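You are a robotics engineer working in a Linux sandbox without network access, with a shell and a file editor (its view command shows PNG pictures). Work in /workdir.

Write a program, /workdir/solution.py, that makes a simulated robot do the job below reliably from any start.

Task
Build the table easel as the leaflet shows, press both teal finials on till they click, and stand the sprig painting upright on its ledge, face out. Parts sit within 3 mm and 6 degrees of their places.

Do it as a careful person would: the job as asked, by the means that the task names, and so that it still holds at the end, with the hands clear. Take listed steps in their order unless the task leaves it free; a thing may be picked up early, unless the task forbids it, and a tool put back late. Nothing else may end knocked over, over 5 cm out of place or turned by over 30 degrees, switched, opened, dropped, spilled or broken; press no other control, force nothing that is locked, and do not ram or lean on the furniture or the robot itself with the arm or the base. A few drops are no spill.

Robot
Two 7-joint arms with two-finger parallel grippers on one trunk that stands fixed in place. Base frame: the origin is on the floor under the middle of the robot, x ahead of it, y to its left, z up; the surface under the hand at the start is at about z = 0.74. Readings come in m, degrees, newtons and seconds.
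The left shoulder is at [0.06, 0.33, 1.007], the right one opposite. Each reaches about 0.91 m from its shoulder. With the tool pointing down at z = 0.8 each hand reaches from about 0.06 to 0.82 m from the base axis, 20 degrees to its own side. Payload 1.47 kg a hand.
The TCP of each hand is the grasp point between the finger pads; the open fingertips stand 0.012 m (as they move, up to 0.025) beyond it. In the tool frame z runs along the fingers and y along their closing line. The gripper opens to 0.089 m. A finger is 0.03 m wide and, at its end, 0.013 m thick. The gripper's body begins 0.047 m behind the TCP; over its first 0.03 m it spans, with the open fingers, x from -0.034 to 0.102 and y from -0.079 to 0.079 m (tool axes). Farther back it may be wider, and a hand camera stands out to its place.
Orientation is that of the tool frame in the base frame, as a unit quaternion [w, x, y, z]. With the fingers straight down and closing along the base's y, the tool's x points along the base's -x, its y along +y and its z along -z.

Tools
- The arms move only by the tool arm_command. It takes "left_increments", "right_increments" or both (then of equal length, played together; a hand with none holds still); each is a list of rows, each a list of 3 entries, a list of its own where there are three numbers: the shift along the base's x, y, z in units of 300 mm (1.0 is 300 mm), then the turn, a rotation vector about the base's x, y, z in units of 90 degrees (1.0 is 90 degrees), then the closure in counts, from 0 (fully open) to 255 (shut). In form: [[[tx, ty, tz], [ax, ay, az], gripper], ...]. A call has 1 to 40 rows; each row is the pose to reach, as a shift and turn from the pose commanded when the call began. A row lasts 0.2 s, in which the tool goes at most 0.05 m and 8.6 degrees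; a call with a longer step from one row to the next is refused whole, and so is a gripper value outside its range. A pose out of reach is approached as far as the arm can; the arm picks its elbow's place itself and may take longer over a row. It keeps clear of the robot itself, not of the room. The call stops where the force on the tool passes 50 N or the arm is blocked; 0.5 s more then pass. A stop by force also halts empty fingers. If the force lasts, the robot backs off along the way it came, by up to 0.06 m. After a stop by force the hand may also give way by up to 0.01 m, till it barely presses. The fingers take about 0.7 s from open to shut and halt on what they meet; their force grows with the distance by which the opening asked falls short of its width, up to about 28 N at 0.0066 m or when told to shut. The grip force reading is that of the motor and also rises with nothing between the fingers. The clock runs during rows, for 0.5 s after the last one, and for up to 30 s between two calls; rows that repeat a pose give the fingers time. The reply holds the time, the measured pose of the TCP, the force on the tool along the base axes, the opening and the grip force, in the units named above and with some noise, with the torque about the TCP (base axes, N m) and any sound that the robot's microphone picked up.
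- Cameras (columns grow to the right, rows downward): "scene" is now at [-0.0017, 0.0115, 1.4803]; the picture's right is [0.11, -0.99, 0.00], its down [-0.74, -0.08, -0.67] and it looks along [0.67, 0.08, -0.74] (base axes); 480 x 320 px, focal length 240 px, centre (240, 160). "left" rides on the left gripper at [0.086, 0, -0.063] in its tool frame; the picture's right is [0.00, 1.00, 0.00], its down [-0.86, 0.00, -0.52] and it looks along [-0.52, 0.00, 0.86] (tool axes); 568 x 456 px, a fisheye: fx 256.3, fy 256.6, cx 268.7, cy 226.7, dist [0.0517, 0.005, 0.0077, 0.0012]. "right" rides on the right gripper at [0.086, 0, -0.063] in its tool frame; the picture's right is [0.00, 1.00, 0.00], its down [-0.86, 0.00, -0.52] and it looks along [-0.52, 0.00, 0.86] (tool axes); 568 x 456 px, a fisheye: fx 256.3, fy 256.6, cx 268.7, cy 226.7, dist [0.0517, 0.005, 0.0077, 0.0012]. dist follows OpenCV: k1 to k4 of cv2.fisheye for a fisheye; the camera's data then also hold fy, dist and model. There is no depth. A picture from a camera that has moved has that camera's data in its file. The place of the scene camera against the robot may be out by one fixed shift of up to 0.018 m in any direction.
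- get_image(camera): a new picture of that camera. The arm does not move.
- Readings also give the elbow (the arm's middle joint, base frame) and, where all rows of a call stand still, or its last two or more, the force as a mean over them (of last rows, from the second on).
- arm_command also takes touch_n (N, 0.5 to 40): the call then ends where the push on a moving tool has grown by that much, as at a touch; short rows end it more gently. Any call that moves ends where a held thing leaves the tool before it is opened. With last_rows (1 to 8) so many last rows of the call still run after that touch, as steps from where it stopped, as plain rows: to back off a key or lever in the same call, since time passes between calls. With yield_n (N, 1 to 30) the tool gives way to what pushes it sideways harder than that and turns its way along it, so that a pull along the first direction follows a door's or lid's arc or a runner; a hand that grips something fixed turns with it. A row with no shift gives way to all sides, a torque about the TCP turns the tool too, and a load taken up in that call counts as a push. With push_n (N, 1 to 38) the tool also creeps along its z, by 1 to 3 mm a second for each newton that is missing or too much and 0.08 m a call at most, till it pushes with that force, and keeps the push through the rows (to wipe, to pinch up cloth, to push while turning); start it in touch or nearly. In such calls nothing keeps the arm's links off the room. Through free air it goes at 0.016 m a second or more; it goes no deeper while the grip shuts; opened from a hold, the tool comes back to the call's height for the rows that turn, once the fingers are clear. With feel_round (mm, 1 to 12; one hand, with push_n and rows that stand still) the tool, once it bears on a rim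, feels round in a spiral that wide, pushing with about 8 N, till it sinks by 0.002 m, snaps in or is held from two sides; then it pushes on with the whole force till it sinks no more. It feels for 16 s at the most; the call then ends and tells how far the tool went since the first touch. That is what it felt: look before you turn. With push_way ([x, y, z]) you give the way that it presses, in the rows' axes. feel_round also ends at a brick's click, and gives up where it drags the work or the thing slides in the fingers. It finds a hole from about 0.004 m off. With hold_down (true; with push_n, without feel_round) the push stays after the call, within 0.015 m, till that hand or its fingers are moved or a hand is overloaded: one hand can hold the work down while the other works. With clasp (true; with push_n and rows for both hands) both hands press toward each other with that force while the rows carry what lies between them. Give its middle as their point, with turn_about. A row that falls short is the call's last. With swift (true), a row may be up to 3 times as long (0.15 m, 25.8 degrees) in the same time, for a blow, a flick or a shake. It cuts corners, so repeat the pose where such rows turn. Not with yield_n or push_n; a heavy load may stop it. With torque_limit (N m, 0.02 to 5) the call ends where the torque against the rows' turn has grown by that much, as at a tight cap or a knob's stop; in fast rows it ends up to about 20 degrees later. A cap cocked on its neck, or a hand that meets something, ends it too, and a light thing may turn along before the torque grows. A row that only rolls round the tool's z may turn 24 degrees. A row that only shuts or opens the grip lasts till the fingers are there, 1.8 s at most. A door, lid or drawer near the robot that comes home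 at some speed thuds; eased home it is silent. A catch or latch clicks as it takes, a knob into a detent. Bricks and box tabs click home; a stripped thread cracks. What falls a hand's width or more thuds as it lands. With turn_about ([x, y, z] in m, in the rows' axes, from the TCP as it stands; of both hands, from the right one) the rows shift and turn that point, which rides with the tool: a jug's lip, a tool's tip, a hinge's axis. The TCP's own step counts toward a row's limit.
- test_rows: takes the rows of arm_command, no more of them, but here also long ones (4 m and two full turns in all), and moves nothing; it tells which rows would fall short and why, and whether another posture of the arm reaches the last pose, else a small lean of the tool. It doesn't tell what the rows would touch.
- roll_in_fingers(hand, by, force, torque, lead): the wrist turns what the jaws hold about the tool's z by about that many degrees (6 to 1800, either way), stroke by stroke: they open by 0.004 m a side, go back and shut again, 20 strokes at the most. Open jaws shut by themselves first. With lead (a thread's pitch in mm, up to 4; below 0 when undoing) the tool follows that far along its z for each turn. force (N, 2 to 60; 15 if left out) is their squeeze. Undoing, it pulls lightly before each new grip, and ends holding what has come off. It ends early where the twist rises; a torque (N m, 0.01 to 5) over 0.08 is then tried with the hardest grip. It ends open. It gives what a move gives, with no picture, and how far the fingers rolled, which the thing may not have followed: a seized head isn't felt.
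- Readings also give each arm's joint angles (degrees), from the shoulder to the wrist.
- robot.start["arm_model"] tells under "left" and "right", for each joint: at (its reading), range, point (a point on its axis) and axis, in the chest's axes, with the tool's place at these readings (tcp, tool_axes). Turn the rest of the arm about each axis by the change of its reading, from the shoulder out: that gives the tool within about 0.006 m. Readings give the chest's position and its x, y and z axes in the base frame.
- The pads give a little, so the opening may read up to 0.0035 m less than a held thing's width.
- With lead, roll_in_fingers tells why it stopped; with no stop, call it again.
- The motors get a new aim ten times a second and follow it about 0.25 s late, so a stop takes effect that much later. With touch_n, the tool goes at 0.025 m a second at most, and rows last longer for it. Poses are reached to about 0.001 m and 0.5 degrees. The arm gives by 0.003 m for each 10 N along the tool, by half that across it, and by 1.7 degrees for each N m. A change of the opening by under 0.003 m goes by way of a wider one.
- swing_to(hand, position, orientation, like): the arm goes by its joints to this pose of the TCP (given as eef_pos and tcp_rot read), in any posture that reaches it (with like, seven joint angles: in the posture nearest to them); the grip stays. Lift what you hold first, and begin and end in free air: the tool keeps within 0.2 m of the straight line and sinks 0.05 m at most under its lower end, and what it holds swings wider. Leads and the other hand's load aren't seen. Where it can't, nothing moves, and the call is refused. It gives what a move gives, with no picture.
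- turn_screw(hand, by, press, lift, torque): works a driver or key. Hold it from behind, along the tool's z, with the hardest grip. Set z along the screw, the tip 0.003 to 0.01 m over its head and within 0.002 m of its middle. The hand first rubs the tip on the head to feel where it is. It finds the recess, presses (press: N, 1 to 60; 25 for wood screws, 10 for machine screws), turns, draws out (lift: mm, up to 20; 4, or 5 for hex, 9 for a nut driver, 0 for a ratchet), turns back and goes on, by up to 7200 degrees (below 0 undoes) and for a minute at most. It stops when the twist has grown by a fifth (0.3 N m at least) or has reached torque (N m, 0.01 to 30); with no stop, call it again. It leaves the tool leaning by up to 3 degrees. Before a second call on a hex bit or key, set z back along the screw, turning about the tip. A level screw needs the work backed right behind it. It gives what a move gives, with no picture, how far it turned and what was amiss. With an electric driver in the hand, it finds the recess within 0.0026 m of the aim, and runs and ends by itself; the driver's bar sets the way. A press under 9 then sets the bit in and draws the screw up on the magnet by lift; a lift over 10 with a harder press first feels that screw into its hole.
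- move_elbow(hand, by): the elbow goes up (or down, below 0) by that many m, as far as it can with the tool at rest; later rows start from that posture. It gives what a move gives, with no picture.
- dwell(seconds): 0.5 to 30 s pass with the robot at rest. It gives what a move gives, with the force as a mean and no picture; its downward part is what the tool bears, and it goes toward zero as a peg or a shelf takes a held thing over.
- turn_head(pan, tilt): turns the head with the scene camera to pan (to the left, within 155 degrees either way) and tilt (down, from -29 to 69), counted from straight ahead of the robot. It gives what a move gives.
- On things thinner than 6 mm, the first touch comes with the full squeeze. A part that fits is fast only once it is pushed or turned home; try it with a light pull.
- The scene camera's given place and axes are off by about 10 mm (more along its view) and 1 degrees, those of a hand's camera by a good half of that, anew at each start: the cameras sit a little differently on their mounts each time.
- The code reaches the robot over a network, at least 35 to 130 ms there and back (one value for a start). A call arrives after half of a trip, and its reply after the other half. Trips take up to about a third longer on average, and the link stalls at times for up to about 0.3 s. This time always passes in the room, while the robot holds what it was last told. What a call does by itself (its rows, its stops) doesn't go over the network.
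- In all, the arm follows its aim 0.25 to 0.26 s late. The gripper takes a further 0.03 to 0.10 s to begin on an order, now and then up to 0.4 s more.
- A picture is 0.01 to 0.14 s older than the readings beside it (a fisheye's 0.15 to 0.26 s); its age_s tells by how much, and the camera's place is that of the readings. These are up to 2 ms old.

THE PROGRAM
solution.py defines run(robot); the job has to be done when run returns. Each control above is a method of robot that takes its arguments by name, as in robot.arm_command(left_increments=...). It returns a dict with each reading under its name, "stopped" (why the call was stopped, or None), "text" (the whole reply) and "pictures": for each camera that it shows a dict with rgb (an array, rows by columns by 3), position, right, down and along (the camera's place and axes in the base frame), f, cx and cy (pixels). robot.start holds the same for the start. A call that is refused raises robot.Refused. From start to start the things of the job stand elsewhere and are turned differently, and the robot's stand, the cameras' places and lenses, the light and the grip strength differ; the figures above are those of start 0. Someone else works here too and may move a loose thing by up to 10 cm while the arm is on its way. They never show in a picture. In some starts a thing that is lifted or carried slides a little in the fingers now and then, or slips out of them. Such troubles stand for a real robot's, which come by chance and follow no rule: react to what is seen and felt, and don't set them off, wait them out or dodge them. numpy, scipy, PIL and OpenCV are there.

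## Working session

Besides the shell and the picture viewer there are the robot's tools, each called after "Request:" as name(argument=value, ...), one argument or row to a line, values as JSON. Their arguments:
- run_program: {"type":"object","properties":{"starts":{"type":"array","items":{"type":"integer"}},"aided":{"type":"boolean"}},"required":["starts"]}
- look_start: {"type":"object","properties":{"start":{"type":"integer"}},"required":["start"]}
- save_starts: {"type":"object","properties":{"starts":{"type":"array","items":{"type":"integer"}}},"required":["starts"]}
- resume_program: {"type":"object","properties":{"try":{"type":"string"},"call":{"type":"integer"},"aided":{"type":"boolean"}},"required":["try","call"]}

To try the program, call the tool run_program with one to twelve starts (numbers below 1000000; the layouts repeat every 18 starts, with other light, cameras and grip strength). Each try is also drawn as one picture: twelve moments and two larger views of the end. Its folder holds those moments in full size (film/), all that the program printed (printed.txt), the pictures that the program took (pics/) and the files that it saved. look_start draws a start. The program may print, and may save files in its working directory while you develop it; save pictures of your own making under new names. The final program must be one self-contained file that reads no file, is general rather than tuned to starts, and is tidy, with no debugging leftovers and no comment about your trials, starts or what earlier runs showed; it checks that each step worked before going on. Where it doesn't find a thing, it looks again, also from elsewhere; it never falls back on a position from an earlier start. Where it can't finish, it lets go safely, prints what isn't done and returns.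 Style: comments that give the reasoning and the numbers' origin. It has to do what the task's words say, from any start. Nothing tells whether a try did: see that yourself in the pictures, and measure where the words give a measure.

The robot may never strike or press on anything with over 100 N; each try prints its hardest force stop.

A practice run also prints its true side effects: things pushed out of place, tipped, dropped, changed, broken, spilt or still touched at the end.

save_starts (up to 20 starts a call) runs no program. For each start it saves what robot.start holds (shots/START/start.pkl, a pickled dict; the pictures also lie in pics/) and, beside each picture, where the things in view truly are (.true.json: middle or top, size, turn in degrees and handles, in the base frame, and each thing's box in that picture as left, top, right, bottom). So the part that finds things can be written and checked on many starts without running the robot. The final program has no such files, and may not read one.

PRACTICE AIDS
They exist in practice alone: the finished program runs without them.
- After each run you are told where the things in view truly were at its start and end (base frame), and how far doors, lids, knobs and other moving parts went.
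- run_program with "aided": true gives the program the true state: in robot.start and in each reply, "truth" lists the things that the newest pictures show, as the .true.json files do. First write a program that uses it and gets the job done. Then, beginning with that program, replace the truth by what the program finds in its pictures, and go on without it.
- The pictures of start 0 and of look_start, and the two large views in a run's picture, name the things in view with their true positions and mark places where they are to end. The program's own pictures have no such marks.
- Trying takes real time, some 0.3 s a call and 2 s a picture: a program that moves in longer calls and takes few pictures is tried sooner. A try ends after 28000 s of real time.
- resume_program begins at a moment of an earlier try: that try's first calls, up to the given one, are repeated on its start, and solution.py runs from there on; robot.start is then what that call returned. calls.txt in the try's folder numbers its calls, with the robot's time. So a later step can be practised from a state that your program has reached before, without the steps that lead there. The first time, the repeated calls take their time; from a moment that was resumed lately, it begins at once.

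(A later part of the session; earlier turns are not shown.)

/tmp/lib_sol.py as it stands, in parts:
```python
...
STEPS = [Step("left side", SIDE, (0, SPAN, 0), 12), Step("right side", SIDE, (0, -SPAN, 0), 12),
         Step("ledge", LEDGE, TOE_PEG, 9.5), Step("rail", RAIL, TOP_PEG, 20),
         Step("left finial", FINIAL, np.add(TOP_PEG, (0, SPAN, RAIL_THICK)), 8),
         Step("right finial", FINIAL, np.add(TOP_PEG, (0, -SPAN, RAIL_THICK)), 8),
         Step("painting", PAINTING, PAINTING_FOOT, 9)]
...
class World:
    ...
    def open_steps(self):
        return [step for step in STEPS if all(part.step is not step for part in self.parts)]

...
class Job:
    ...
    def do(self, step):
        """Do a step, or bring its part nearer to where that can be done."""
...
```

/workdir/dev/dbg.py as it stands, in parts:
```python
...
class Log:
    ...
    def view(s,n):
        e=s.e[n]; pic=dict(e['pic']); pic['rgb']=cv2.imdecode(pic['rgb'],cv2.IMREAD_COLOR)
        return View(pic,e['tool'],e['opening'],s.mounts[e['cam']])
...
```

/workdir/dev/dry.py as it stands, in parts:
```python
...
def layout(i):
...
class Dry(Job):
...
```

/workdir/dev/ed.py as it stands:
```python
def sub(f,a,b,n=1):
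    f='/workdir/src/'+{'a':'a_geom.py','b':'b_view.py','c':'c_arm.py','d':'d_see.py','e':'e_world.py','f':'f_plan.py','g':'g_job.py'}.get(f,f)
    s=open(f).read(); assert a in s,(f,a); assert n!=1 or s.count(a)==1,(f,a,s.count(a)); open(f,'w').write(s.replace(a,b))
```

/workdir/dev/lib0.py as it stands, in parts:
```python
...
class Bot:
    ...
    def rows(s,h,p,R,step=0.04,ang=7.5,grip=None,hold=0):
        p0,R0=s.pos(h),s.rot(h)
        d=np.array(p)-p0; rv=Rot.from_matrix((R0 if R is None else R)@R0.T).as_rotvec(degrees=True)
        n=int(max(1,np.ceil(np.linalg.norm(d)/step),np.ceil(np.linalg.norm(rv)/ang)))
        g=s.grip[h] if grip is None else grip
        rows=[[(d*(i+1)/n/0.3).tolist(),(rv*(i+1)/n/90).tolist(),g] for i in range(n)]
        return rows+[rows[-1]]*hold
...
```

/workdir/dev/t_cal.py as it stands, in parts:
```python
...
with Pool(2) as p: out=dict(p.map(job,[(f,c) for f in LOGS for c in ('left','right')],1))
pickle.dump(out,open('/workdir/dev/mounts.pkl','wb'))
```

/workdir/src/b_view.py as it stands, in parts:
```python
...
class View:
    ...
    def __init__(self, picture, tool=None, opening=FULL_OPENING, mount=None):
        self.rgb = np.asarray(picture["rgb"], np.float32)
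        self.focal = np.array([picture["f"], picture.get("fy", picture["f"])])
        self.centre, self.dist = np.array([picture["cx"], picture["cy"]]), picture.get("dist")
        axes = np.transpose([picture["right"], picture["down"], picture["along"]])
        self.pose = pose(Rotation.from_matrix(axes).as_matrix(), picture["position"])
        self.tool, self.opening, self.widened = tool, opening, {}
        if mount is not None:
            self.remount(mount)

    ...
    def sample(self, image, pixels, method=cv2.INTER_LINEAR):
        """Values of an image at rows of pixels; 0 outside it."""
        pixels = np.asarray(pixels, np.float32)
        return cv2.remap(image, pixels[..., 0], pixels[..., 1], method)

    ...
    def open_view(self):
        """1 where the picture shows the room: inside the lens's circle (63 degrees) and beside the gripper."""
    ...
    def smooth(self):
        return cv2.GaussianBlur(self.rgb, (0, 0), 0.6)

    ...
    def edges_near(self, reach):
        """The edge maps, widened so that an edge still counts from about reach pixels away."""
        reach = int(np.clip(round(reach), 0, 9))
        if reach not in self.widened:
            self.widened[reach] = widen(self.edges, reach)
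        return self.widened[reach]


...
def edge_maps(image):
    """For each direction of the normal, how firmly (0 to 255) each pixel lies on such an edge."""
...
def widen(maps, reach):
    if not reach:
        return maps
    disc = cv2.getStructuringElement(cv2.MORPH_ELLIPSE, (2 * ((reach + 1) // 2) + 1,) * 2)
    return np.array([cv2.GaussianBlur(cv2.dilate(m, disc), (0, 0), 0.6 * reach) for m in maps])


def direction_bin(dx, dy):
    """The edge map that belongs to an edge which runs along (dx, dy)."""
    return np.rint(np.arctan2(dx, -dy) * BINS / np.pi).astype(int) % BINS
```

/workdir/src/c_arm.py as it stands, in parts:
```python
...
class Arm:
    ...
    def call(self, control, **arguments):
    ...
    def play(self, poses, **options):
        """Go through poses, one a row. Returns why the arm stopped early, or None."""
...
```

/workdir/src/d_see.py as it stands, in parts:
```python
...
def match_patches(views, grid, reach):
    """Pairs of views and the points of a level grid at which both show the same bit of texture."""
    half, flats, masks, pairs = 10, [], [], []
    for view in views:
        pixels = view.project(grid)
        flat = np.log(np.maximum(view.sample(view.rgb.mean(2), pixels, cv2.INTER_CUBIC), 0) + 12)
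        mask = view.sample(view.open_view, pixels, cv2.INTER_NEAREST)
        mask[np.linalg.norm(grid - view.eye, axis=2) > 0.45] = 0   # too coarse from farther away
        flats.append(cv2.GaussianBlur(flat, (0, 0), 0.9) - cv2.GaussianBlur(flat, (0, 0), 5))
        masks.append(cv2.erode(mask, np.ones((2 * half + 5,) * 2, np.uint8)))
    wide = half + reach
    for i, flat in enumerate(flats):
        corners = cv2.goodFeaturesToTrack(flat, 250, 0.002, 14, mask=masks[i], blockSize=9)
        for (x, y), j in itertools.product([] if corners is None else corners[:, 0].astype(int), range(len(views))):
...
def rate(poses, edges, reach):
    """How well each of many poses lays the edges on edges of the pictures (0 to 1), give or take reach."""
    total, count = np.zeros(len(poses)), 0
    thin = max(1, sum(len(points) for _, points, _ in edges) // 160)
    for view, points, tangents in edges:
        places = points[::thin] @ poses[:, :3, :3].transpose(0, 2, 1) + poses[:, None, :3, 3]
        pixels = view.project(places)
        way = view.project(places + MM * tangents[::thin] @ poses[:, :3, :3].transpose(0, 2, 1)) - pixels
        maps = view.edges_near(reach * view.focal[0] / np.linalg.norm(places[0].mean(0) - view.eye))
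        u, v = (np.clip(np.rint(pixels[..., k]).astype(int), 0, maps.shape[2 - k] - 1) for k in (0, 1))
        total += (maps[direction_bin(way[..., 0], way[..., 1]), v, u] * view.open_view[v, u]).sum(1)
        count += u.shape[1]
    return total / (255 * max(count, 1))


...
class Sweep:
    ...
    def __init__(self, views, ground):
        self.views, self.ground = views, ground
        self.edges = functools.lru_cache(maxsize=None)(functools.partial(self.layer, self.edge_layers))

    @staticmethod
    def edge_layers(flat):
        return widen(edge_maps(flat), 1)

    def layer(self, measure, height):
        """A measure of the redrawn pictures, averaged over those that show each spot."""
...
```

```bash
cd /workdir; sed -n 291,530p src/g_job.py; cat dev/dry.py dev/z_debug.py dev/z_inj.py
```

```text
        """Let the upright painting go and ease its top back between the loose fingers.

        The rail is in the way of leaning it in the grip. It passes its tipping point at 7 degrees and then
        lies on the rear pad, which goes back as far as the rail allows.
        """
        load, base = self.load, self.world.base.pose
        arm, play = load.arm, 3 * MM
        top = apply(load.place, (0, 0, PAINTING.corners[:, 2].max()))
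        load.part.last, load.part.held, self.load = load.place, False, None
        arm.grip(load.width + 2 * play)
        tips = apply(arm.aim, hand_at(load.width + 2 * play).corners)[:, 2].min()
        raised = shift(0, 0, top[2] - 7 * MM - tips) @ arm.aim
        pad = apply(inverse(base) @ arm.tool, (0, 0, tip_reach(load.width)))[0] + load.width / 2 + play
        room = RAIL.corners[:, 0].min() + TOP_PEG[0] * MM - 13 * MM - 3 * MM - pad
        arm.travel(raised, step=0.005)
        arm.feel(shift(base[:3, 0] * room) @ raised, 5)
        arm.travel(shift(0, 0, 0.012) @ arm.aim, step=0.002)

    def release(self, opening, back):
        """Open and back off along the fingers. Until it is seen again, the part counts as lost."""
        arm = self.busy
        if self.load:
            self.load.part.last, self.load.part.held, self.load = self.load.place, False, None
            arm.grip(opening)
        arm.travel(arm.aim @ shift(0, 0, -back), step=0.012)

    def set_down(self, give=None):
        """Put the held part down at a free place. One that is let go past its tipping point stays lost."""
        world, load, shape = self.world, self.load, self.load.part.shape
        if give is None:
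            holds = (Spot(world, load.part, T, strict=False).best(load.arm, load.grasp)
                     for T in itertools.islice(world.stages(load.part, load.place, RESTS[shape]), 150))
            give = next((hold for hold in holds if hold.cost < np.inf), None)
            if give is None:
                return self.let_go()
        in_block = shape in BLOCK_DEPTHS and any(distance(give.part_pose, T) < MM for T in world.blocks(shape))
        give = self.lower(give, BLOCK_DEPTHS[shape] if in_block else 0, on_base=False)
        self.release(give.opening, give.back)
        if min(tilt(give.part_pose @ S @ inverse(rest)) for S in SYMMETRIES[shape] for rest in RESTS[shape]) < 5 or in_block:
            world.put(load.part, give.part_pose)

    def let_go(self):
        """The last resort: lower the load as it hangs, over a free place if there is a way, till it touches."""
        world, load, arm = self.world, self.load, self.load.arm
        points = np.vstack([apply(load.place, load.part.shape.skin), apply(arm.aim, hand_at(arm.opening).skin)])
        foot = np.r_[apply(load.place, load.part.shape.middle)[:2], points[:, 2].min()]
        spots = apply(world.board, ground_grid((-0.09, -0.3), (0.1, 0.31), 0.03).reshape(-1, 3))
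        free = [spot for spot in spots if arm.chain.natural(shift(spot - foot) @ arm.aim, strict=False) is not None]
        with contextlib.suppress(Trouble, ValueError):
            spot = max(free, key=lambda spot: clearance(points + spot - foot, world.solids(), 0.05)
                       - 0.03 * np.linalg.norm(spot - foot))
            self.go(arm, shift(spot - foot + 0.03 * Z) @ arm.aim)
        arm.move(shift(0, 0, -0.25) @ arm.aim, step=4 * MM, touch_n=3)
        self.release(arm.opening + 0.012, 0.05)

    def push(self, hold, way, length):
        """Push a part along with shut fingers, no harder than the loose base and board stand."""
        arm, back = hold.arm, shift(0, 0, -hold.back)
        self.go(arm, hold.tool @ back)
        arm.grip(0)
        if not arm.feel(hold.tool, 4, step=5 * MM):
            arm.settle(hold.tool, 0.6 * MM)
            arm.feel(shift(way * (SHOVE_GAP + length)) @ arm.aim, 4, step=2 * MM if length < 0.02 else 5 * MM)
        clear = shift(-way * 4 * MM) @ arm.aim
        arm.travel(clear, clear @ back, step=0.01)

    def dislodge(self, part):
        """Push a part that no grasp fits out into the open, along a line through its middle."""
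        spot, skin = Spot(self.world, part, part.pose), apply(part.pose, part.shape.skin)
        for way, length in self.world.escapes(part)[:40]:
            hold = shove(self.arms, spot, contact(skin, way), way, length, (0, 15))
            if hold:
                self.push(hold, way, length)
                self.world.put(part, shift(way * length) @ part.pose)
                self.world.put(part, None)
                raise Cramped(f"the {part.name} had to be pushed clear")
        raise Trouble(f"the {part.name} cannot be taken where it lies")

    def centre(self, part):
        """Nothing guides the painting along the ledge: ease it to the middle, by its edge and low, lest it tip."""
        offset = apply(part.seat, PAINTING.middle)[1]
        way = -np.sign(offset) * self.world.base.pose[:3, 1]
        edge = apply(part.pose, (0, np.sign(offset) * 51 * MM, 35 * MM))
        hold = shove(self.arms, Spot(self.world, part, part.pose), edge, way, abs(offset), (20, 30, 40))
        if hold is None:
            raise Trouble("there is no room to push the painting to the middle")
        self.push(hold, way, abs(offset))
        self.world.adopt(part, part.step, self.world.base.pose @ part.step.final)

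    # ------------------------------------------------------------ the steps

    def regrasp(self, part, end):
        """Lay a part down in between, where and how it can be taken for its place, or at least is nearer to that."""
        world, shape, start = self.world, part.shape, Spot(self.world, part, part.pose)
        firm = list(itertools.product(self.arms, GRASPS[shape]))
        every = firm + list(itertools.product(self.arms, MAKESHIFTS[shape]))
        usable = [option for option in every if start.best(*option).cost < np.inf]
        tipped = TIPPED.get((shape, rest_number(shape, part.pose)))
        rests = RESTS[shape][:2 if shape in (SIDE, FINIAL) else 1] if tipped is None else [tipped]
        stages = [Spot(world, part, T) for T in itertools.islice(world.stages(part, part.pose, rests), 120 * bool(usable))]

        @functools.lru_cache(maxsize=None)
        def upright_stages():
            ready = (stage for stage in stages if tilt(stage.pose) < 5 and transfer(firm, stage, end))
            return list(itertools.islice(ready, 6))

        for leads_on in (lambda stage: tipped is not None or transfer(firm, stage, end),
                         lambda stage: any(transfer(every, stage, other) for other in upright_stages())):
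            for stage in stages:
                holds = transfer(usable, start, stage)
                if holds and leads_on(stage):
                    self.pick(part, holds[0])
                    return self.set_down(holds[1])
        self.dislodge(part)

    def do(self, step):
        """Do a step, or bring its part nearer to where that can be done."""
        world = self.world
        goal = world.base.pose @ step.place
        part = min((part for part in world.parts if part.shape is step.shape and part.step is None),
                   key=lambda part: np.inf if part.pose is None else distance(part.pose, goal))
        if part.pose is None:
            self.find(part)
        if part.shape is not FINIAL and world.adopt(part, step, part.pose):
            return
        end = Spot(world, part, goal, step.entry + HOVER)
        holds = transfer(itertools.product(self.arms, GRASPS[part.shape]), Spot(world, part, part.pose), end)
        if holds is None:
            return self.regrasp(part, end)
        take, give = holds
        if part.shape is FINIAL and np.all(np.array(misfit(FINIAL, part.pose, goal)) < (6 * MM, 10)):
            self.grasp(part, take)   # it is on its peg and may be fast: press, don't lift
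        else:
            self.pick(part, take)
            give = self.lower(give, step.entry, on_base=True)
        if step.shape is FINIAL:
            self.press(step)
        elif step.shape is PAINTING:
            self.tip_back()
        self.release(give.opening, give.back)
        world.adopt(part, step, world.base.pose @ step.final)
        views = [take.arm.look()]
        if not (world.follow(world.base, views) and world.review(views, [part])):
            self.audit()

    def audit(self):
        """Look the easel over from all sides; what is not in its place counts as open again."""
        world, base = self.world, self.world.base
        views = []
        for _ in range(2):
            if base.pose is None:
                self.find(base)
            views = self.views_of(apply(base.pose, (0, 0, 0.05)), 3)
            if world.follow(base, views):
                world.review(views, world.built(), strike=True)
                return views
            world.put(base, None)
        raise Trouble("the easel cannot be made out")

    def empty_hand(self):
        """Get rid of the load after a trouble: by plan at first, and more plainly each time that this fails."""
        load, arm = self.load, self.load.arm
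        load.mishaps += 1
        if arm.opening < 3 * MM or "snap" in arm.heard or load.mishaps > 2:
            self.release(arm.opening + 0.012, 0.0 if arm.opening < 3 * MM else 0.04)
        elif load.is_held() and load.mishaps == 1:
            self.measure(on_base=False)
            self.set_down()
        else:
            self.let_go()

    def recover(self):
        """Whatever went wrong, get the hand empty and see where everything is, before anything else is moved."""
        if self.load:
            self.empty_hand()
        self.audit()
        for part in self.world.lost():
            if part.last is not None:
                with contextlib.suppress(Missing):   # it is looked for again when its step comes
                    self.find(part)

    def build(self):
        world, troubles = self.world, []
        shaken, checked = world.base.pose is None, False
        painting = next(part for part in world.parts if part.shape is PAINTING)
        for _ in range(60):
            try:
                if shaken:
                    self.recover()
                    shaken = False
                elif world.open_steps():
                    checked = False
                    self.do(world.open_steps()[0])
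                elif not checked:
                    self.audit()
                    checked = True
                elif abs(apply(painting.seat, PAINTING.middle)[1]) > 1.8 * MM:
                    checked = False
                    self.centre(painting)
                else:
                    return
            except Trouble as trouble:
                troubles.append((len(world.built()), str(trouble)))
                if troubles.count(troubles[-1]) > trouble.patience:
                    raise
                print(f"Trying again: {trouble}.")
                if not isinstance(trouble, Moved):
                    shaken = True
                    if self.attempt:
                        self.attempt[0].failures[self.attempt[1:]] += 1
            self.attempt = None

    def finish(self):
        """Leave the hands empty and clear of the work."""
        while self.load:
            with contextlib.suppress(Trouble):
                self.empty_hand()
        with contextlib.suppress(Trouble):
            self.park(self.busy)


def run(robot):
    job = Job(robot)
    try:
        job.survey()
        job.build()
    except Trouble as trouble:
        print(f"Stopped: {trouble}.")
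    if job.world:
        job.finish()
    missing = [step.name for step in (job.world.open_steps() if job.world else STEPS)]
    print("Not done: " + ", ".join(missing) + "." if missing else "The easel is built and the painting stands on it.")
"""planner coverage without the simulator"""
from data import *
import json, lib_sol as S, collections
SH={'easel side':SIDE,'easel ledge':LEDGE,'easel top rail':RAIL,'sprig painting':PAINTING,'teal finial':FINIAL,'easel base':BASE}
def layout(i):
    th={}
    for f in glob.glob(f'/workdir/shots/{i}/pics/*.true.json'):
        for t in json.load(open(f))['things']: th[t['name'],tuple(t['centre'])]=t
    th=list(th.values()); p=[t for t in th if 'painting' in t['name']][0]['centre']
    w=World(shift(p[0]-0.075,p[1]+0.28,0.746)); w.base.pose=w.board@w.base.home; free=w.parts[1:]
    for t in sorted(th,key=lambda t:-t['centre'][1]):
        if t['name'] in SH and 'base' not in t['name']:
            q=[p for p in free if p.shape is SH[t['name']]][0]; free.remove(q); q.pose=level(t['centre'],t['yaw']+90)@shift(-q.shape.middle); q.sure=True
    return w
def heightmap(w,part):
    solids=w.solids(part)
    def h(P):
        z=w.ground(P)[:,2]
        for s in solids:
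            m=((P[:,:2]>s.low[:2])&(P[:,:2]<s.high[:2])).all(1)
            if m.any():
                n=s.planes; num=-(P[m,:2]@n[:,:2].T+n[:,3]); up=n[:,2]>1e-6; dn=n[:,2]<-1e-6; fl=~up&~dn
                top=(num[:,up]/n[up,2]).min(1); bot=(num[:,dn]/n[dn,2]).max(1); ok=(top>=bot)&(num[:,fl]>=0).all(1)
                zz=z[m]; zz[ok]=np.maximum(zz[ok],top[ok]); z[m]=zz
        return z
    return h
def drop(w,part,T):
    """settle from pose T: lowest middle over small tilts"""
    h=heightmap(w,part); sk=np.vstack([s.skin(3*MM) for s in part.shape.solids]); com=sk.mean(0); c=apply(T,com)
    def at(a):
        P=shift(c)@turn(np.r_[a,0],1)@shift(-c)@T; pts=apply(P,sk); return shift(0,0,(h(pts)-pts[:,2]).max())@P
    a=np.zeros(2); best=apply(at(a),com)[2]
    for step in (4,2,1,.4):
        for _ in range(10):
            o=[(apply(at(a+step*np.array([np.cos(k),np.sin(k)])),com)[2],k) for k in np.arange(12)*np.pi/6]; z,k=min(o)
            if z>best-1e-5: break
            best=z; a=a+step*np.array([np.cos(k),np.sin(k)])
    P=at(a); return P if np.linalg.norm(a)<30 and apply(P,com)[2]<0.746+0.036 else None
class R:
    class Refused(Exception): pass
class Dry(Job):
    def __init__(s,w):
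        r=R(); r.start=pickle.load(open('/workdir/shots/0/start.pkl','rb')); Job.__init__(s,r); s.world=w; s.log=[]
        for a in s.arms:
            a.aim=a.rest; a.travel=(lambda *p,a=a,**k:setattr(a,'aim',p[-1])); a.grip=(lambda o,a=a:s.readings.__setitem__(a.name+'_width',o)); a.look=lambda:None; a.twist=lambda:0
    def park(s,arm): arm.aim=arm.rest
    def straighten(s,arm): pass
    def grasp(s,part,hold):
        s.go(hold.arm,hold.tool@shift(0,0,-hold.back)); hold.arm.aim=hold.tool; hold.arm.grip(hold.grasp.width)
        s.world.put(part,None); s.load=Load(part,hold); part.held=True; s.log.append(f'pick{180-tilt(hold.tool):.0f}')
    def pick(s,part,hold): s.grasp(part,hold); hold.arm.aim=shift(0,0,LIFT)@hold.arm.aim
    def lower(s,give,entry,on_base):
        s.go(give.arm,shift(0,0,entry+HOVER)@give.tool); give.arm.aim=give.tool; s.log.append(f'put{180-tilt(give.tool):.0f}'); return give
    def release(s,o,back):
        s.load.part.held=False; s.load=None; s.busy.grip(o); s.busy.aim=s.busy.aim@shift(0,0,-back)
    def press(s,step): pass
    def tip_back(s): pass
    def audit(s): pass
    def find(s,part): part.pose=s.true; part.sure=True
World.follow=lambda *a:True; World.review=lambda *a,**k:True
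def setup(i,k):
    w=layout(i)
    for step in STEPS[:k+1]:
        goal=w.base.pose@step.final; p=min((p for p in w.parts if p.shape is step.shape and p.step is None),key=lambda p:distance(p.pose,goal))
        if step is not STEPS[k]: w.adopt(p,step,goal)
    return w,p,goal
def case(i,k,seed):
    rng=np.random.default_rng([i,k,seed]); w,p,goal=setup(i,k)
    for _ in range(200):
        a,b=apply(p.pose,p.shape.middle),apply(goal,p.shape.middle); c=a+(b-a)*rng.random()+rng.normal(size=3)*(0.06 if p.shape is not LEDGE else 0.035)
        if apply(inverse(w.board),c)[0]<-0.17 or apply(inverse(w.board),c)[0]>0.15: continue
        rests=RESTS[p.shape] if p.shape is not PAINTING else [resting(PAINTING,turn(Y,a)) for a in (90,-90)]
        T=drop(w,p,level(c,rng.random()*360 if p.shape is not PAINTING else rng.normal()*15)@rests[rng.integers(len(rests))])
        if T is not None and not(p.shape is FINIAL and w.settled(FINIAL,T) is T): p.pose=w.settled(p.shape,T); p.sure=True; return w,p
def plot(w,size=1.0,extra=()):
    im=np.full((int(460*size),int(900*size),3),255,np.uint8)
    def px(P): q=apply(inverse(w.board),P); return np.c_[450-q[:,1]*1000,230-q[:,0]*1000]*size
    for sol,col in [(w.slabs()[1],(200,220,255))]+[(s,(150,150,150)) for s in BOARD.at(w.board)[:-1]]+[(s,(180,120,60) if p.seat is not None or p is w.base else (220,40,40)) for p in w.parts if p.pose is not None for s in p.shape.at(p.pose)]+[(s,(0,160,0)) for s in extra]:
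        hull=cv2.convexHull(px(sol.corners).astype(np.int32)); cv2.fillPoly(im,[hull],col); cv2.polylines(im,[hull],True,(0,0,0))
    return im
def attempt(w,p,k):
    j=Dry(w)
    def push(hold,way,length):
        j.go(hold.arm,hold.tool@shift(0,0,-hold.back)); j.log.append('push')
        T=drop(w,p,shift(way*length)@p.pose)
        if T is None: raise Trouble('ends high')
        j.true=w.settled(p.shape,T)
    j.push=push
    def set_down(give):
        Job.set_down(j,give)
        if p.pose is None:
            T=give.part_pose; n={(LEDGE,3):1,(FINIAL,2):1}.get((p.shape,j.was),0); c=w.ground(apply(T,p.shape.middle)); j.log.append('ttip')
            j.true=min((level(c,yaw)@RESTS[p.shape][n] for yaw in range(0,360,5)),key=lambda P:misfit(p.shape,P,T)[1])
    j.set_down=set_down
    try:
        for _ in range(7):
            if p.pose is None: j.find(p)
            j.was=rest_number(p.shape,p.pose)
            with contextlib.suppress(Cramped): j.do(STEPS[k])
            if STEPS[k] not in w.open_steps(): return 'ok',j.log
        return 'loop',j.log
    except Trouble as t: return str(t),j.log
if __name__=='__main__':
    ks=[int(c) for c in sys.argv[1]]; seeds=range(int(sys.argv[2])); ims=[]
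    for k in ks:
        C=collections.Counter(); t0=time.time()
        for i in range(18):
            for seed in seeds:
                c=case(i,k,seed)
                if c is None: continue
                w,p=c; im=plot(w,0.4); T=p.pose; t1=time.time(); r,log=attempt(w,p,k); C[r if r!='ok' else 'ok '+''.join(x[1] for x in log if x[:3]!='put')]+=1
                if r!='ok':
                    print(' ',k,i,seed,r,log,(apply(T,p.shape.middle)*1000).round(),f'tilt {tilt(T):.0f} {time.time()-t1:.0f}s',flush=True); cv2.putText(im,f'{k} {i} {seed} t{tilt(T):.0f}',(2,14),0,0.5,(0,0,0)); ims.append(im)
        print(STEPS[k].name,dict(C),f'{time.time()-t0:.0f}s',flush=True)
    if ims: sheet('/tmp/dry%s.png'%sys.argv[1],ims[:24])


# ======== dev only
import time as _t, pickle as _pk, traceback as _tb
np.set_printoptions(precision=1,suppress=True,linewidth=200)
_SH={'easel side':SIDE,'easel ledge':LEDGE,'easel top rail':RAIL,'sprig painting':PAINTING,'teal finial':FINIAL,'easel base':BASE}
_D=dict(t0=_t.time(),truth=None,n=0,log=[],job=None,calls=0)
def _p(*a): print(f"[{_t.time()-_D['t0']:.0f}s c{_D['calls']} p{_D['n']}]",*a,flush=True)
def _err(shape,T):
    c=[t for t in _D['truth'] or [] if _SH.get(t['name']) is shape]
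    if not c: return ''
    m=apply(T,shape.middle); t=min(c,key=lambda t:np.linalg.norm(m-t['centre']))
    return f"err {(m-t['centre'])*1000} yaw {(heading(T)-t['yaw']-90+90)%180-90:.1f}"
_look=Arm.look
def look(self):
    v=_look(self); _D['truth']=self.readings.get('truth'); _D['n']+=1; v.n=_D['n']
    pic=dict(self.readings['pictures'][self.name]); pic['rgb']=cv2.imencode('.png',np.asarray(pic['rgb'],np.uint8))[1]
    w=_D['job'].world; l=_D['job'].load
    _D['log'].append(dict(n=v.n,cam=self.name,pic=pic,tool=v.tool,opening=v.opening,truth=_D['truth'],board=w.board,parts=[(p.name,p.pose,p.seat) for p in w.parts],load=l and (l.part.name,l.pose)))
    return v
Arm.look=look
def _wrap(cls,name,before=None,after=None):
    f=getattr(cls,name) if cls else globals()[name]
    def g(*a,**k):
        if before: before(*a,**k)
        r=f(*a,**k)
        if after: after(r,*a,**k)
        return r
    setattr(cls,name,g) if cls else globals().__setitem__(name,g)
_track=track
def track(shape,guess,views,others,near,far,frame=None):
    r=_track(shape,guess,views,others,near,far,frame)
    d=apply(r.pose,shape.middle)-apply(guess,shape.middle); rot=rotation_between(guess,r.pose)
    if frame is not None: d=d@frame[:3,:3]; rot=rot@frame[:3,:3]
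    _p(f"    track {shape.name}{' in hand' if frame is not None else ''} s={r.support:.2f} n={r.count} d={d*1000} r={rot}",_err(shape,r.pose)); return r
_wrap(None,'calibrate',after=lambda r,*a:_p('calibrated',round(r[1],2)))
_wrap(World,'search',after=lambda r,w,parts,*a:_p('  search',*[f"\n      {p.name} "+('LOST' if p.pose is None else f"{p.pose[:3,3]*1000} tilt {tilt(p.pose):.0f} {_err(p.shape,p.pose)}") for p in parts]))
_J=[]
_wrap(World,'judge',after=lambda r,w,p,*a,**k:_J.append(f"{r.support:.2f}"))
_wrap(World,'confirm',before=lambda *a:_J.clear(),after=lambda r,w,p,*a:_p('  confirm',p.name,r,' '.join(_J),*([f'tilt {tilt(p.pose):.0f} head {heading(p.pose):.0f}',_err(p.shape,p.pose)] if r else [])))
_wrap(Job,'do',before=lambda j,s:_p('STEP',s.name))
_wrap(Job,'grasp',before=lambda j,p,h:_p(f"  pick {p.name} {h.arm.name} at {h.tool[:3,3]*1000} lean {180-tilt(h.tool):.0f} roll {np.degrees(h.arm.chain.roll(h.tool)):.0f} grasp {h.grasp.pose[:3,3]*1000} open {h.opening*1000:.0f} cost {h.cost:.1f}"),
      after=lambda r,j,p,h:_p(f"  gripped w={h.arm.opening*1000:.1f} dq={np.degrees(h.arm.joints-h.arm.chain.natural(h.arm.tool,False)).round() if h.arm.chain.natural(h.arm.tool,False) is not None else None}"))
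for _n in ('recover','let_go','audit','set_down','regrasp','tip_back','press','release','find','topple','centre'): _wrap(Job,_n,before=lambda j,*a,_n=_n,**k:_p('  '+_n))
def _felt(r,a,target,force,**k):
    l=_D['job'].load
    if r or force!=6: _p(f"    feel {force}N -> {r} short by {(a.tool[:3,3]-target[:3,3])*1000} F={a.reading('ft_force')} {a.heard}")
_wrap(Arm,'feel',after=_felt)
def _note(reply,a,*args,**k):
    if reply.get('stopped') and 'as much as was asked' not in reply['stopped']: _p('    STOPPED',reply['stopped'],a.tool[:3,3]*1000)
    for line in reply['text'].splitlines():
        if line.startswith('heard'): _p('    '+line)
    f=a.reading('ft_force')
    if np.linalg.norm(f)>12: _p('    FORCE',f)
_wrap(Arm,'call',after=_note)
_wrap(Job,'__init__',after=lambda r,j,*a:_D.update(job=j))
class _R:
    def __init__(s,r): s._r=r
    def __getattr__(s,n):
        f=getattr(s._r,n)
        if n in('start','Refused'): return f
        def g(*a,**k):
            _D['calls']+=1
            if _t.time()-_D['t0']>_D.get('cap',1500): raise KeyboardInterrupt('dev time cap')
            return f(*a,**k)
        return g
def _restore(job,run,n):
    import glob
    d=_pk.load(open(glob.glob(f'/workdir/runs/{run}*/dbg.pkl')[0],'rb')); e=[e for e in d['log'] if e['n']==n][0]
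    for a in job.arms: a.mount=d['mounts'][a.name]
    w=job.world=World(e['board'])
    for p,(name,T,seat) in zip(w.parts,e['parts']):
        p.pose,p.seat,p.sure=T,seat,p.home is not None
        if seat is not None: p.step=min((s for s in STEPS if s.shape is p.shape),key=lambda s:distance(s.final,seat))
def _peek(tag,name='painting'):
    j=_D['job']; r=j.robot.get_image(camera=j.busy.name)
    _p('   PEEK',tag,[(t['centre'],t['yaw'],t.get('tilt')) for t in r['truth'] if name in t['name']],'tool',j.busy.tool[:3,3]*1000,'aim',j.busy.aim[:3,3]*1000,f'w {j.busy.opening*1000:.1f}')
def _truths():
    return '; '.join(f"{t['name'][-6:]} {np.round(np.array(t['centre'])*1000)} y{t['yaw']:.0f} t{t['tilt']}" for t in _D['truth'] or [] if t['name'] in _SH)
_wrap(Job,'audit',after=lambda r,j:_p('   truth:',_truths()))
# ---- injected drops
_rng=np.random.default_rng()
_D['drops']={}
_go=Job.go
def go(self,arm,goal):
    l=self.load
    if l and _D['drops'].get(l.part.name,0)>_rng.random() and not hasattr(l.part,'dropped'):
        l.part.dropped=True
        rows=along([arm.aim,*route(self.world,arm,goal,apply(l.pose,l.part.shape.skin))],0.03,7.5)[-36:]
        k=int(_rng.integers(1,len(rows)+1)); rows=(rows+rows[-1:]*3)[:k+3]; wide=int(255*(1-(l.width+0.006)/FULL_OPENING))
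        _p(f'INJECT drop of {l.part.name} at row {k}/{len(rows)}',apply(rows[k-1]@l.pose,l.part.shape.middle)*1000)
        inc=[[((T[:3,3]-arm.aim[:3,3])/0.3).tolist(),(rotation_between(arm.aim,T)/90).tolist(),255 if i<k else wide] for i,T in enumerate(rows)]
        arm.call('arm_command',**{arm.name+'_increments':inc}); arm.aim=rows[-1]; arm.play([arm.aim]*3)
        raise Trouble('injected drop')
    _go(self,arm,goal)
Job.go=go
_run=run
def run(robot):
    import io,sys,contextlib as cl
    real=sys.stdout; f=open('log.txt','w')
    class Tee:
        def write(s,x):
            f.write(x); f.flush()
            if any(k in x for k in ('Trying','Stopped:','Not done','is built','INJECT','Error','end, clock')): real.write(x[-110:].strip()+'\n')
        def flush(s): pass
    with cl.redirect_stdout(Tee()):
        try: _run(_R(robot))
        except BaseException: print(_tb.format_exc())
        _p('end, clock',_D['job'].readings['clock'])
    f.close()
    _pk.dump(dict(log=_D['log'],mounts={a.name:a.mount for a in _D['job'].arms}),open('dbg.pkl','wb'))
_D['cap']=1500
if _rng.random()<0.6: _D['drops']=dict(side=0.35,ledge=0.5,rail=0.5,finial=0.35)
```

```bash
cd /workdir; cat dev/data.py dev/ed.py dev/summ.py dev/dbg.py; free -m; ls runs | tail -20; du -sh runs
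```

```text
import sys,pickle,glob,time,os
sys.path.insert(0,'/workdir')
import numpy as np
np.set_printoptions(precision=2,suppress=True,linewidth=170)
src=''.join(open(f).read() for f in sorted(glob.glob('/workdir/src/*.py')))
open('/tmp/lib_sol.py','w').write(src); sys.path.insert(0,'/tmp')
from lib_sol import *
LOGS=sorted(glob.glob('/workdir/runs/01[56]*/log.pkl'))
def views(f,cam,tag=None,mount=None):
    return [View(e['pic'],e['tool'],e['opening'] or FULL_OPENING,mount) for e in pickle.load(open(f,'rb')) if e['cam']==cam and tag in (None,e['tag'])]
def truth(f):
    out={}
    for e in pickle.load(open(f,'rb')):
        for t in e['truth'] or []:
            out[(t['name'],round(t['centre'][0],2),round(t['centre'][1],2))]=t
    return list(out.values())
def true_poses(f):
    out=[]
    for t in truth(f):
        c=np.array(t['centre']); n=t['name']
        sh={'easel side':SIDE,'easel ledge':LEDGE,'easel top rail':RAIL,'sprig painting':PAINTING,'teal finial':FINIAL,'easel base':BASE}.get(n)
        if n=='blue project board': out.append((BOARD,shift(c[0],c[1],0.746)))
        if sh: out.append((sh,level(c,t['yaw']+90)@shift(-sh.middle)))
    return out
def draw(view,items,scale=3,box=None,gamma=0.75):
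    im=(255*(np.clip(view.rgb,0,255)/255)**gamma).astype(np.uint8)
    im=cv2.resize(im,None,fx=scale,fy=scale,interpolation=cv2.INTER_CUBIC); allp=[]
    for sh,T in items:
        for v,p,t in visible_edges(sh,T,[view],[s for o,P in items if P is not T for s in o.at(P)]):
            uv=(view.project(apply(T,p))+0.5)*scale-0.5; allp.append(uv)
            for u in uv: cv2.circle(im,tuple(int(x) for x in np.rint(u*16)),12,(0,255,0),-1,cv2.LINE_AA,4)
    if box=='auto' and allp:
        a=allp[0]; l=np.maximum(a.min(0)-15*scale,0).astype(int); h=(a.max(0)+15*scale).astype(int); im=im[l[1]:h[1],l[0]:h[0]]
    elif box is not None and box!='auto': im=im[box[1]*scale:box[3]*scale,box[0]*scale:box[2]*scale]
    return im
def sheet(f,ims,width=1500):
    rows=[[]]
    for im in ims:
        if sum(i.shape[1]+4 for i in rows[-1])+im.shape[1]>width and rows[-1]: rows.append([])
        rows[-1].append(im)
    R=[]
    for r in rows:
        h=max(i.shape[0] for i in r); R.append(np.hstack([np.pad(i,((0,h-i.shape[0]+4),(0,4),(0,0))) for i in r]))
    w=max(r.shape[1] for r in R)
    cv2.imwrite(f,np.vstack([np.pad(r,((0,0),(0,w-r.shape[1]),(0,0))) for r in R])[:,:,::-1])
def sub(f,a,b,n=1):
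    f='/workdir/src/'+{'a':'a_geom.py','b':'b_view.py','c':'c_arm.py','d':'d_see.py','e':'e_world.py','f':'f_plan.py','g':'g_job.py'}.get(f,f)
    s=open(f).read(); assert a in s,(f,a); assert n!=1 or s.count(a)==1,(f,a,s.count(a)); open(f,'w').write(s.replace(a,b))
import sys,glob,re
for d in sorted(glob.glob(f'/workdir/runs/{sys.argv[1]}_start*')):
    L=open(d+'/log.txt').read().splitlines(); print('==',d.split('/')[-1])
    step=''
    for l in L:
        if 'STEP' in l: step=l.split('STEP')[1]
        m=re.search(r'in hand s=(\S+) n=\d+ d=\[(.*?)\] r=\[(.*?)\]',l)
        slid=m and (max(abs(float(x)) for x in m.group(2).split())>2.5 or float(m.group(1))<0.55)
        e=re.search(r'track .* err \[(.*?)\]',l); bad=e and max(abs(float(x)) for x in e.group(1).split())>2.2 and 'finial' not in l
        if slid or bad or re.search(r'Trying|INJECT|let_go|Stopped|Not done|is built|end, clock|FORCE|LOST|Error|Interrupt|thud$|topple|centre|regrasp|set_down',l) and 'feel' not in l: print('  ',step,'|',re.sub(r'\s+',' ',l)[:150])
from data import *
class Log:
    def __init__(s,run):
        f=glob.glob(f'/workdir/runs/{run}*/dbg.pkl')[0]; d=pickle.load(open(f,'rb')); s.mounts=d['mounts']; s.e={e['n']:e for e in d['log']}
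    def view(s,n):
        e=s.e[n]; pic=dict(e['pic']); pic['rgb']=cv2.imdecode(pic['rgb'],cv2.IMREAD_COLOR)
        return View(pic,e['tool'],e['opening'],s.mounts[e['cam']])
    def world(s,n):
        e=s.e[n]; w=World(e['board'])
        for p,(name,T,seat) in zip(w.parts,e['parts']): p.pose,p.seat=T,seat
        return w
    def truth(s,n,name): return [t for t in s.e[n]['truth'] or [] if name in t['name']]
               total        used        free      shared  buff/cache   available
Mem:            3987         330        3503          13         375        3657
Swap:              0           0           0
023_start3
023_start4
024_start18
024_start19
024_start20
024_start21
024_start22
024_start23
024_start24
024_start25
024_start26
024_start27
024_start28
024_start29
025_start23
026_start21
027_start21
028_start1
029_start1
030_start1
616M	runs
```

```bash
cd /workdir/dev; cp -r ../src /tmp/src_v3; cat > /tmp/e1.py <<'EOF'
import sys; sys.path.insert(0,'/workdir/dev')
from ed import sub
sub('b','self.rgb = np.asarray(picture["rgb"], np.float32)','self.rgb = np.asarray(picture["rgb"])')
sub('b','return cv2.GaussianBlur(self.rgb, (0, 0), 0.6)','return cv2.GaussianBlur(self.rgb.astype(np.float32), (0, 0), 0.6)')
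sub('b','''        """The edge maps, widened so that an edge still counts from about reach pixels away."""
        reach = int(np.clip(round(reach), 0, 9))
        if reach not in self.widened:
            self.widened[reach] = widen(self.edges, reach)
        return self.widened[reach]
''','''        """The edge maps, widened so that an edge still counts from about reach pixels away, and their cells' size."""
        reach = int(np.clip(round(reach), 0, 9))
        cell = 1 + reach // 3
        if reach not in self.widened:
            self.widened[reach] = widen(self.edges, reach)[:, cell // 2::cell, cell // 2::cell].copy()
        return self.widened[reach], cell
''')
sub('d','''        maps = view.edges_near(reach * view.focal[0] / np.linalg.norm(places[0].mean(0) - view.eye))
        u, v = (np.clip(np.rint(pixels[..., k]).astype(int), 0, maps.shape[2 - k] - 1) for k in (0, 1))
        total += (maps[direction_bin(way[..., 0], way[..., 1]), v, u] * view.open_view[v, u]).sum(1)
''','''        maps, cell = view.edges_near(reach * view.focal[0] / np.linalg.norm(places[0].mean(0) - view.eye))
        u, v = (np.clip(np.rint(pixels[..., k]).astype(int), 0, maps.shape[2 - k] * cell - cell) for k in (0, 1))
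        total += (maps[direction_bin(way[..., 0], way[..., 1]), v // cell, u // cell] * view.open_view[v, u]).sum(1)
''')
sub('d','view.sample(view.rgb.mean(2), pixels, cv2.INTER_CUBIC)','view.sample(view.rgb.mean(2, np.float32), pixels, cv2.INTER_CUBIC)')
sub('d','''        self.views, self.ground = views, ground
        self.edges = functools.lru_cache(maxsize=None)(functools.partial(self.layer, self.edge_layers))

    @staticmethod
    def edge_layers(flat):
        return widen(edge_maps(flat), 1)
''','''        self.views, self.ground, self.known = views, ground, {}

    def edges(self, height):
        if height not in self.known:
            self.known[height] = self.layer(lambda flat: widen(edge_maps(flat), 1), height)
        return self.known[height]
''')
sub('dev/z_debug.py'.replace('dev/','../dev/'),"'find','topple','centre'","'find','dislodge','push','centre'")
sub('../dev/z_debug.py',"arm.call('arm_command',**{arm.name+'_increments':inc}); arm.aim=rows[-1]; arm.play([arm.aim]*3)","rep=arm.call('arm_command',**{arm.name+'_increments':inc}); arm.aim=arm.tool if rep['stopped'] else rows[-1]; arm.play([arm.aim]*3)")
EOF
python3 /tmp/e1.py; sed -i 's/topple|centre/dislodge|centre/' summ.py
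cat > norm.py <<'EOF'
from dry import *
for i in [int(a) for a in sys.argv[1:]] or range(18):
    w=layout(i); j=Dry(w); t0=time.time(); out=[]
    for step in STEPS:
        j.log=[]
        try: j.do(step); out.append(' '.join(j.log)+(' !OPEN' if step in w.open_steps() else ''))
        except Trouble as t: out.append('!'+str(t)+str(j.log)); break
    print(i,' | '.join(out).replace('pick','').replace(' put','>'),f'{time.time()-t0:.0f}s',flush=True)
EOF
timeout 500 python3 norm.py
```

```text
0 0>0 | 0>0 | 0>0 | 12>12 | 0>0 | 0>0 | 0>6 35s
1 0>0 | 0>0 | 0>0 | 0>0 | 0>0 | 12>12 | 0>6 60s
2 0>0 | 0>0 | 0>0 | 0>0 | 0>0 | 0>0 | 0>6 46s
3 0>0 | 0>0 | 0>0 | 0>0 | 0>0 | 0>0 | 0>6 42s
4 0>0 | 0>0 | 0>0 | 0>0 | 0>0 | 0>0 | 0>6 28s
5 0>0 | 0>0 | 0>0 | 0>0 | 0>0 | 0>0 | 0>6 33s
6 0>0 | 0>0 | 0>0 | 0>0 | 0>0 | 0>0 | 0>6 34s
7 0>0 | 0>0 | 0>0 | 0>0 | 0>0 | 0>0 | 0>6 39s
8 0>0 | 0>0 | 0>0 | 0>0 | 0>0 | 0>0 | 0>6 25s
9 0>0 | 0>0 | 0>0 | 0>0 | 0>0 | 0>0 | 0>6 38s
10 0>0 | 0>0 | 0>0 | 0>0 | 0>0 | 0>0 | 0>6 40s
11 0>0 | 0>0 | 0>0 | 0>0 | 0>0 | 12>12 | 0>6 52s
12 0>0 | 0>0 | 0>0 | 0>0 | 0>0 | 0>0 | 0>6 21s
```

```bash
cd /workdir/dev; ps aux --sort=-%cpu | head -5; timeout 300 python3 -m cProfile -s cumtime norm.py 1 | head -50
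```

```text
USER       PID %CPU %MEM    VSZ   RSS TTY      STAT START   TIME COMMAND
agent     1364 50.0  0.1   7112  4224 ?        R    16:46   0:00 ps aux --sort=-%cpu
root         1  1.4  0.3  64816 12524 ?        S<Ll 16:33   0:10 /process_api --firecracker-init --addr 0.0.0.0:2024 --max-ws-buffer-size 32768 --block-local-connections --log-vsock-port 5002 --control-vsock-port 5001 --listen-vsock-port 2024 --tcp-readiness-only --auth-required
root       412  0.6  0.0      0     0 ?        I    16:34   0:04 [kdamond.0]
1 0>0 | 0>0 | 0>0 | 0>0 | 0>0 | 12>12 | 0>6 73s
         9920940 function calls (9902693 primitive calls) in 75.358 seconds

   Ordered by: cumulative time

   ncalls  tottime  percall  cumtime  percall filename:lineno(function)
    512/1    0.015    0.000   75.379   75.379 {built-in method builtins.exec}
        1    0.005    0.005   75.379   75.379 norm.py:1(<module>)
        7    0.005    0.001   73.107   10.444 lib_sol.py:1936(do)
       14    0.002    0.000   46.614    3.330 lib_sol.py:1615(go)
       14    0.044    0.003   46.406    3.315 lib_sol.py:1489(route)
      743    0.194    0.000   40.986    0.055 lib_sol.py:1502(clear)
        7    0.000    0.000   32.697    4.671 dry.py:52(lower)
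     7446    2.942    0.000   31.216    0.004 lib_sol.py:488(solve)
        7    0.002    0.000   26.381    3.769 lib_sol.py:1445(transfer)
    21155    8.486    0.000   26.374    0.001 lib_sol.py:324(clearance)
       92    0.017    0.000   25.839    0.281 lib_sol.py:1404(best)
     1168    0.373    0.000   25.813    0.022 lib_sol.py:1412(test)
  1076571   16.554    0.000   16.554    0.000 {method 'reduce' of 'numpy.ufunc' objects}
     6965    0.071    0.000   14.510    0.002 lib_sol.py:1499(room)
        7    0.000    0.000   13.921    1.989 dry.py:51(pick)
        7    0.001    0.000   13.921    1.989 dry.py:48(grasp)
      264    0.021    0.000   13.687    0.052 lib_sol.py:1510(exit_from)
    21950    4.888    0.000   13.094    0.001 lib_sol.py:61(rotation_between)
    25570    9.544    0.000   11.802    0.000 lib_sol.py:479(forward)
     1389    0.111    0.000    9.968    0.007 lib_sol.py:515(natural)
   878191    1.063    0.000    8.930    0.000 {method 'all' of 'numpy.ndarray' objects}
   922095    0.667    0.000    8.224    0.000 _methods.py:66(_all)
       71    0.013    0.000    4.860    0.068 __init__.py:1(<module>)
    50643    0.154    0.000    4.527    0.000 {method 'max' of 'numpy.ndarray' objects}
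     6034    0.285    0.000    4.495    0.001 lib_sol.py:535(wrist)
    21952    2.416    0.000    4.464    0.000 numeric.py:2373(isclose)
    51015    0.070    0.000    4.376    0.000 _methods.py:41(_amax)
    39596    0.128    0.000    4.215    0.000 {method 'min' of 'numpy.ndarray' objects}
    39968    0.071    0.000    4.095    0.000 _methods.py:45(_amin)
    23533    3.343    0.000    3.368    0.000 lib_sol.py:53(apply)
   326338    2.184    0.000    2.982    0.000 _twodim_base_impl.py:176(eye)
    12570    0.826    0.000    2.626    0.000 numeric.py:1556(cross)
    630/1    0.012    0.000    2.250    2.250 <frozen importlib._bootstrap>:1349(_find_and_load)
    628/1    0.008    0.000    2.250    2.250 <frozen importlib._bootstrap>:1304(_find_and_load_unlocked)
    601/1    0.007    0.000    2.250    2.250 <frozen importlib._bootstrap>:911(_load_unlocked)
    491/1    0.005    0.000    2.250    2.250 <frozen importlib._bootstrap_external>:1017(exec_module)
   1477/3    0.008    0.000    2.249    0.750 <frozen importlib._bootstrap>:480(_call_with_frames_removed)
        1    0.000    0.000    2.238    2.238 dry.py:1(<module>)
        2    0.000    0.000    2.233    1.116 data.py:1(<module>)
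      743    0.021    0.000    2.157    0.003 lib_sol.py:95(along)
     1486    0.400    0.000    2.136    0.001 lib_sol.py:87(between)
    87810    0.658    0.000    1.939    0.000 fromnumeric.py:89(_wrapreduction_any_all)
    24202    1.449    0.000    1.828    0.000 _index_tricks_impl.py:344(__getitem__)
        1    0.002    0.002    1.827    1.827 lib_sol.py:1(<module>)
```

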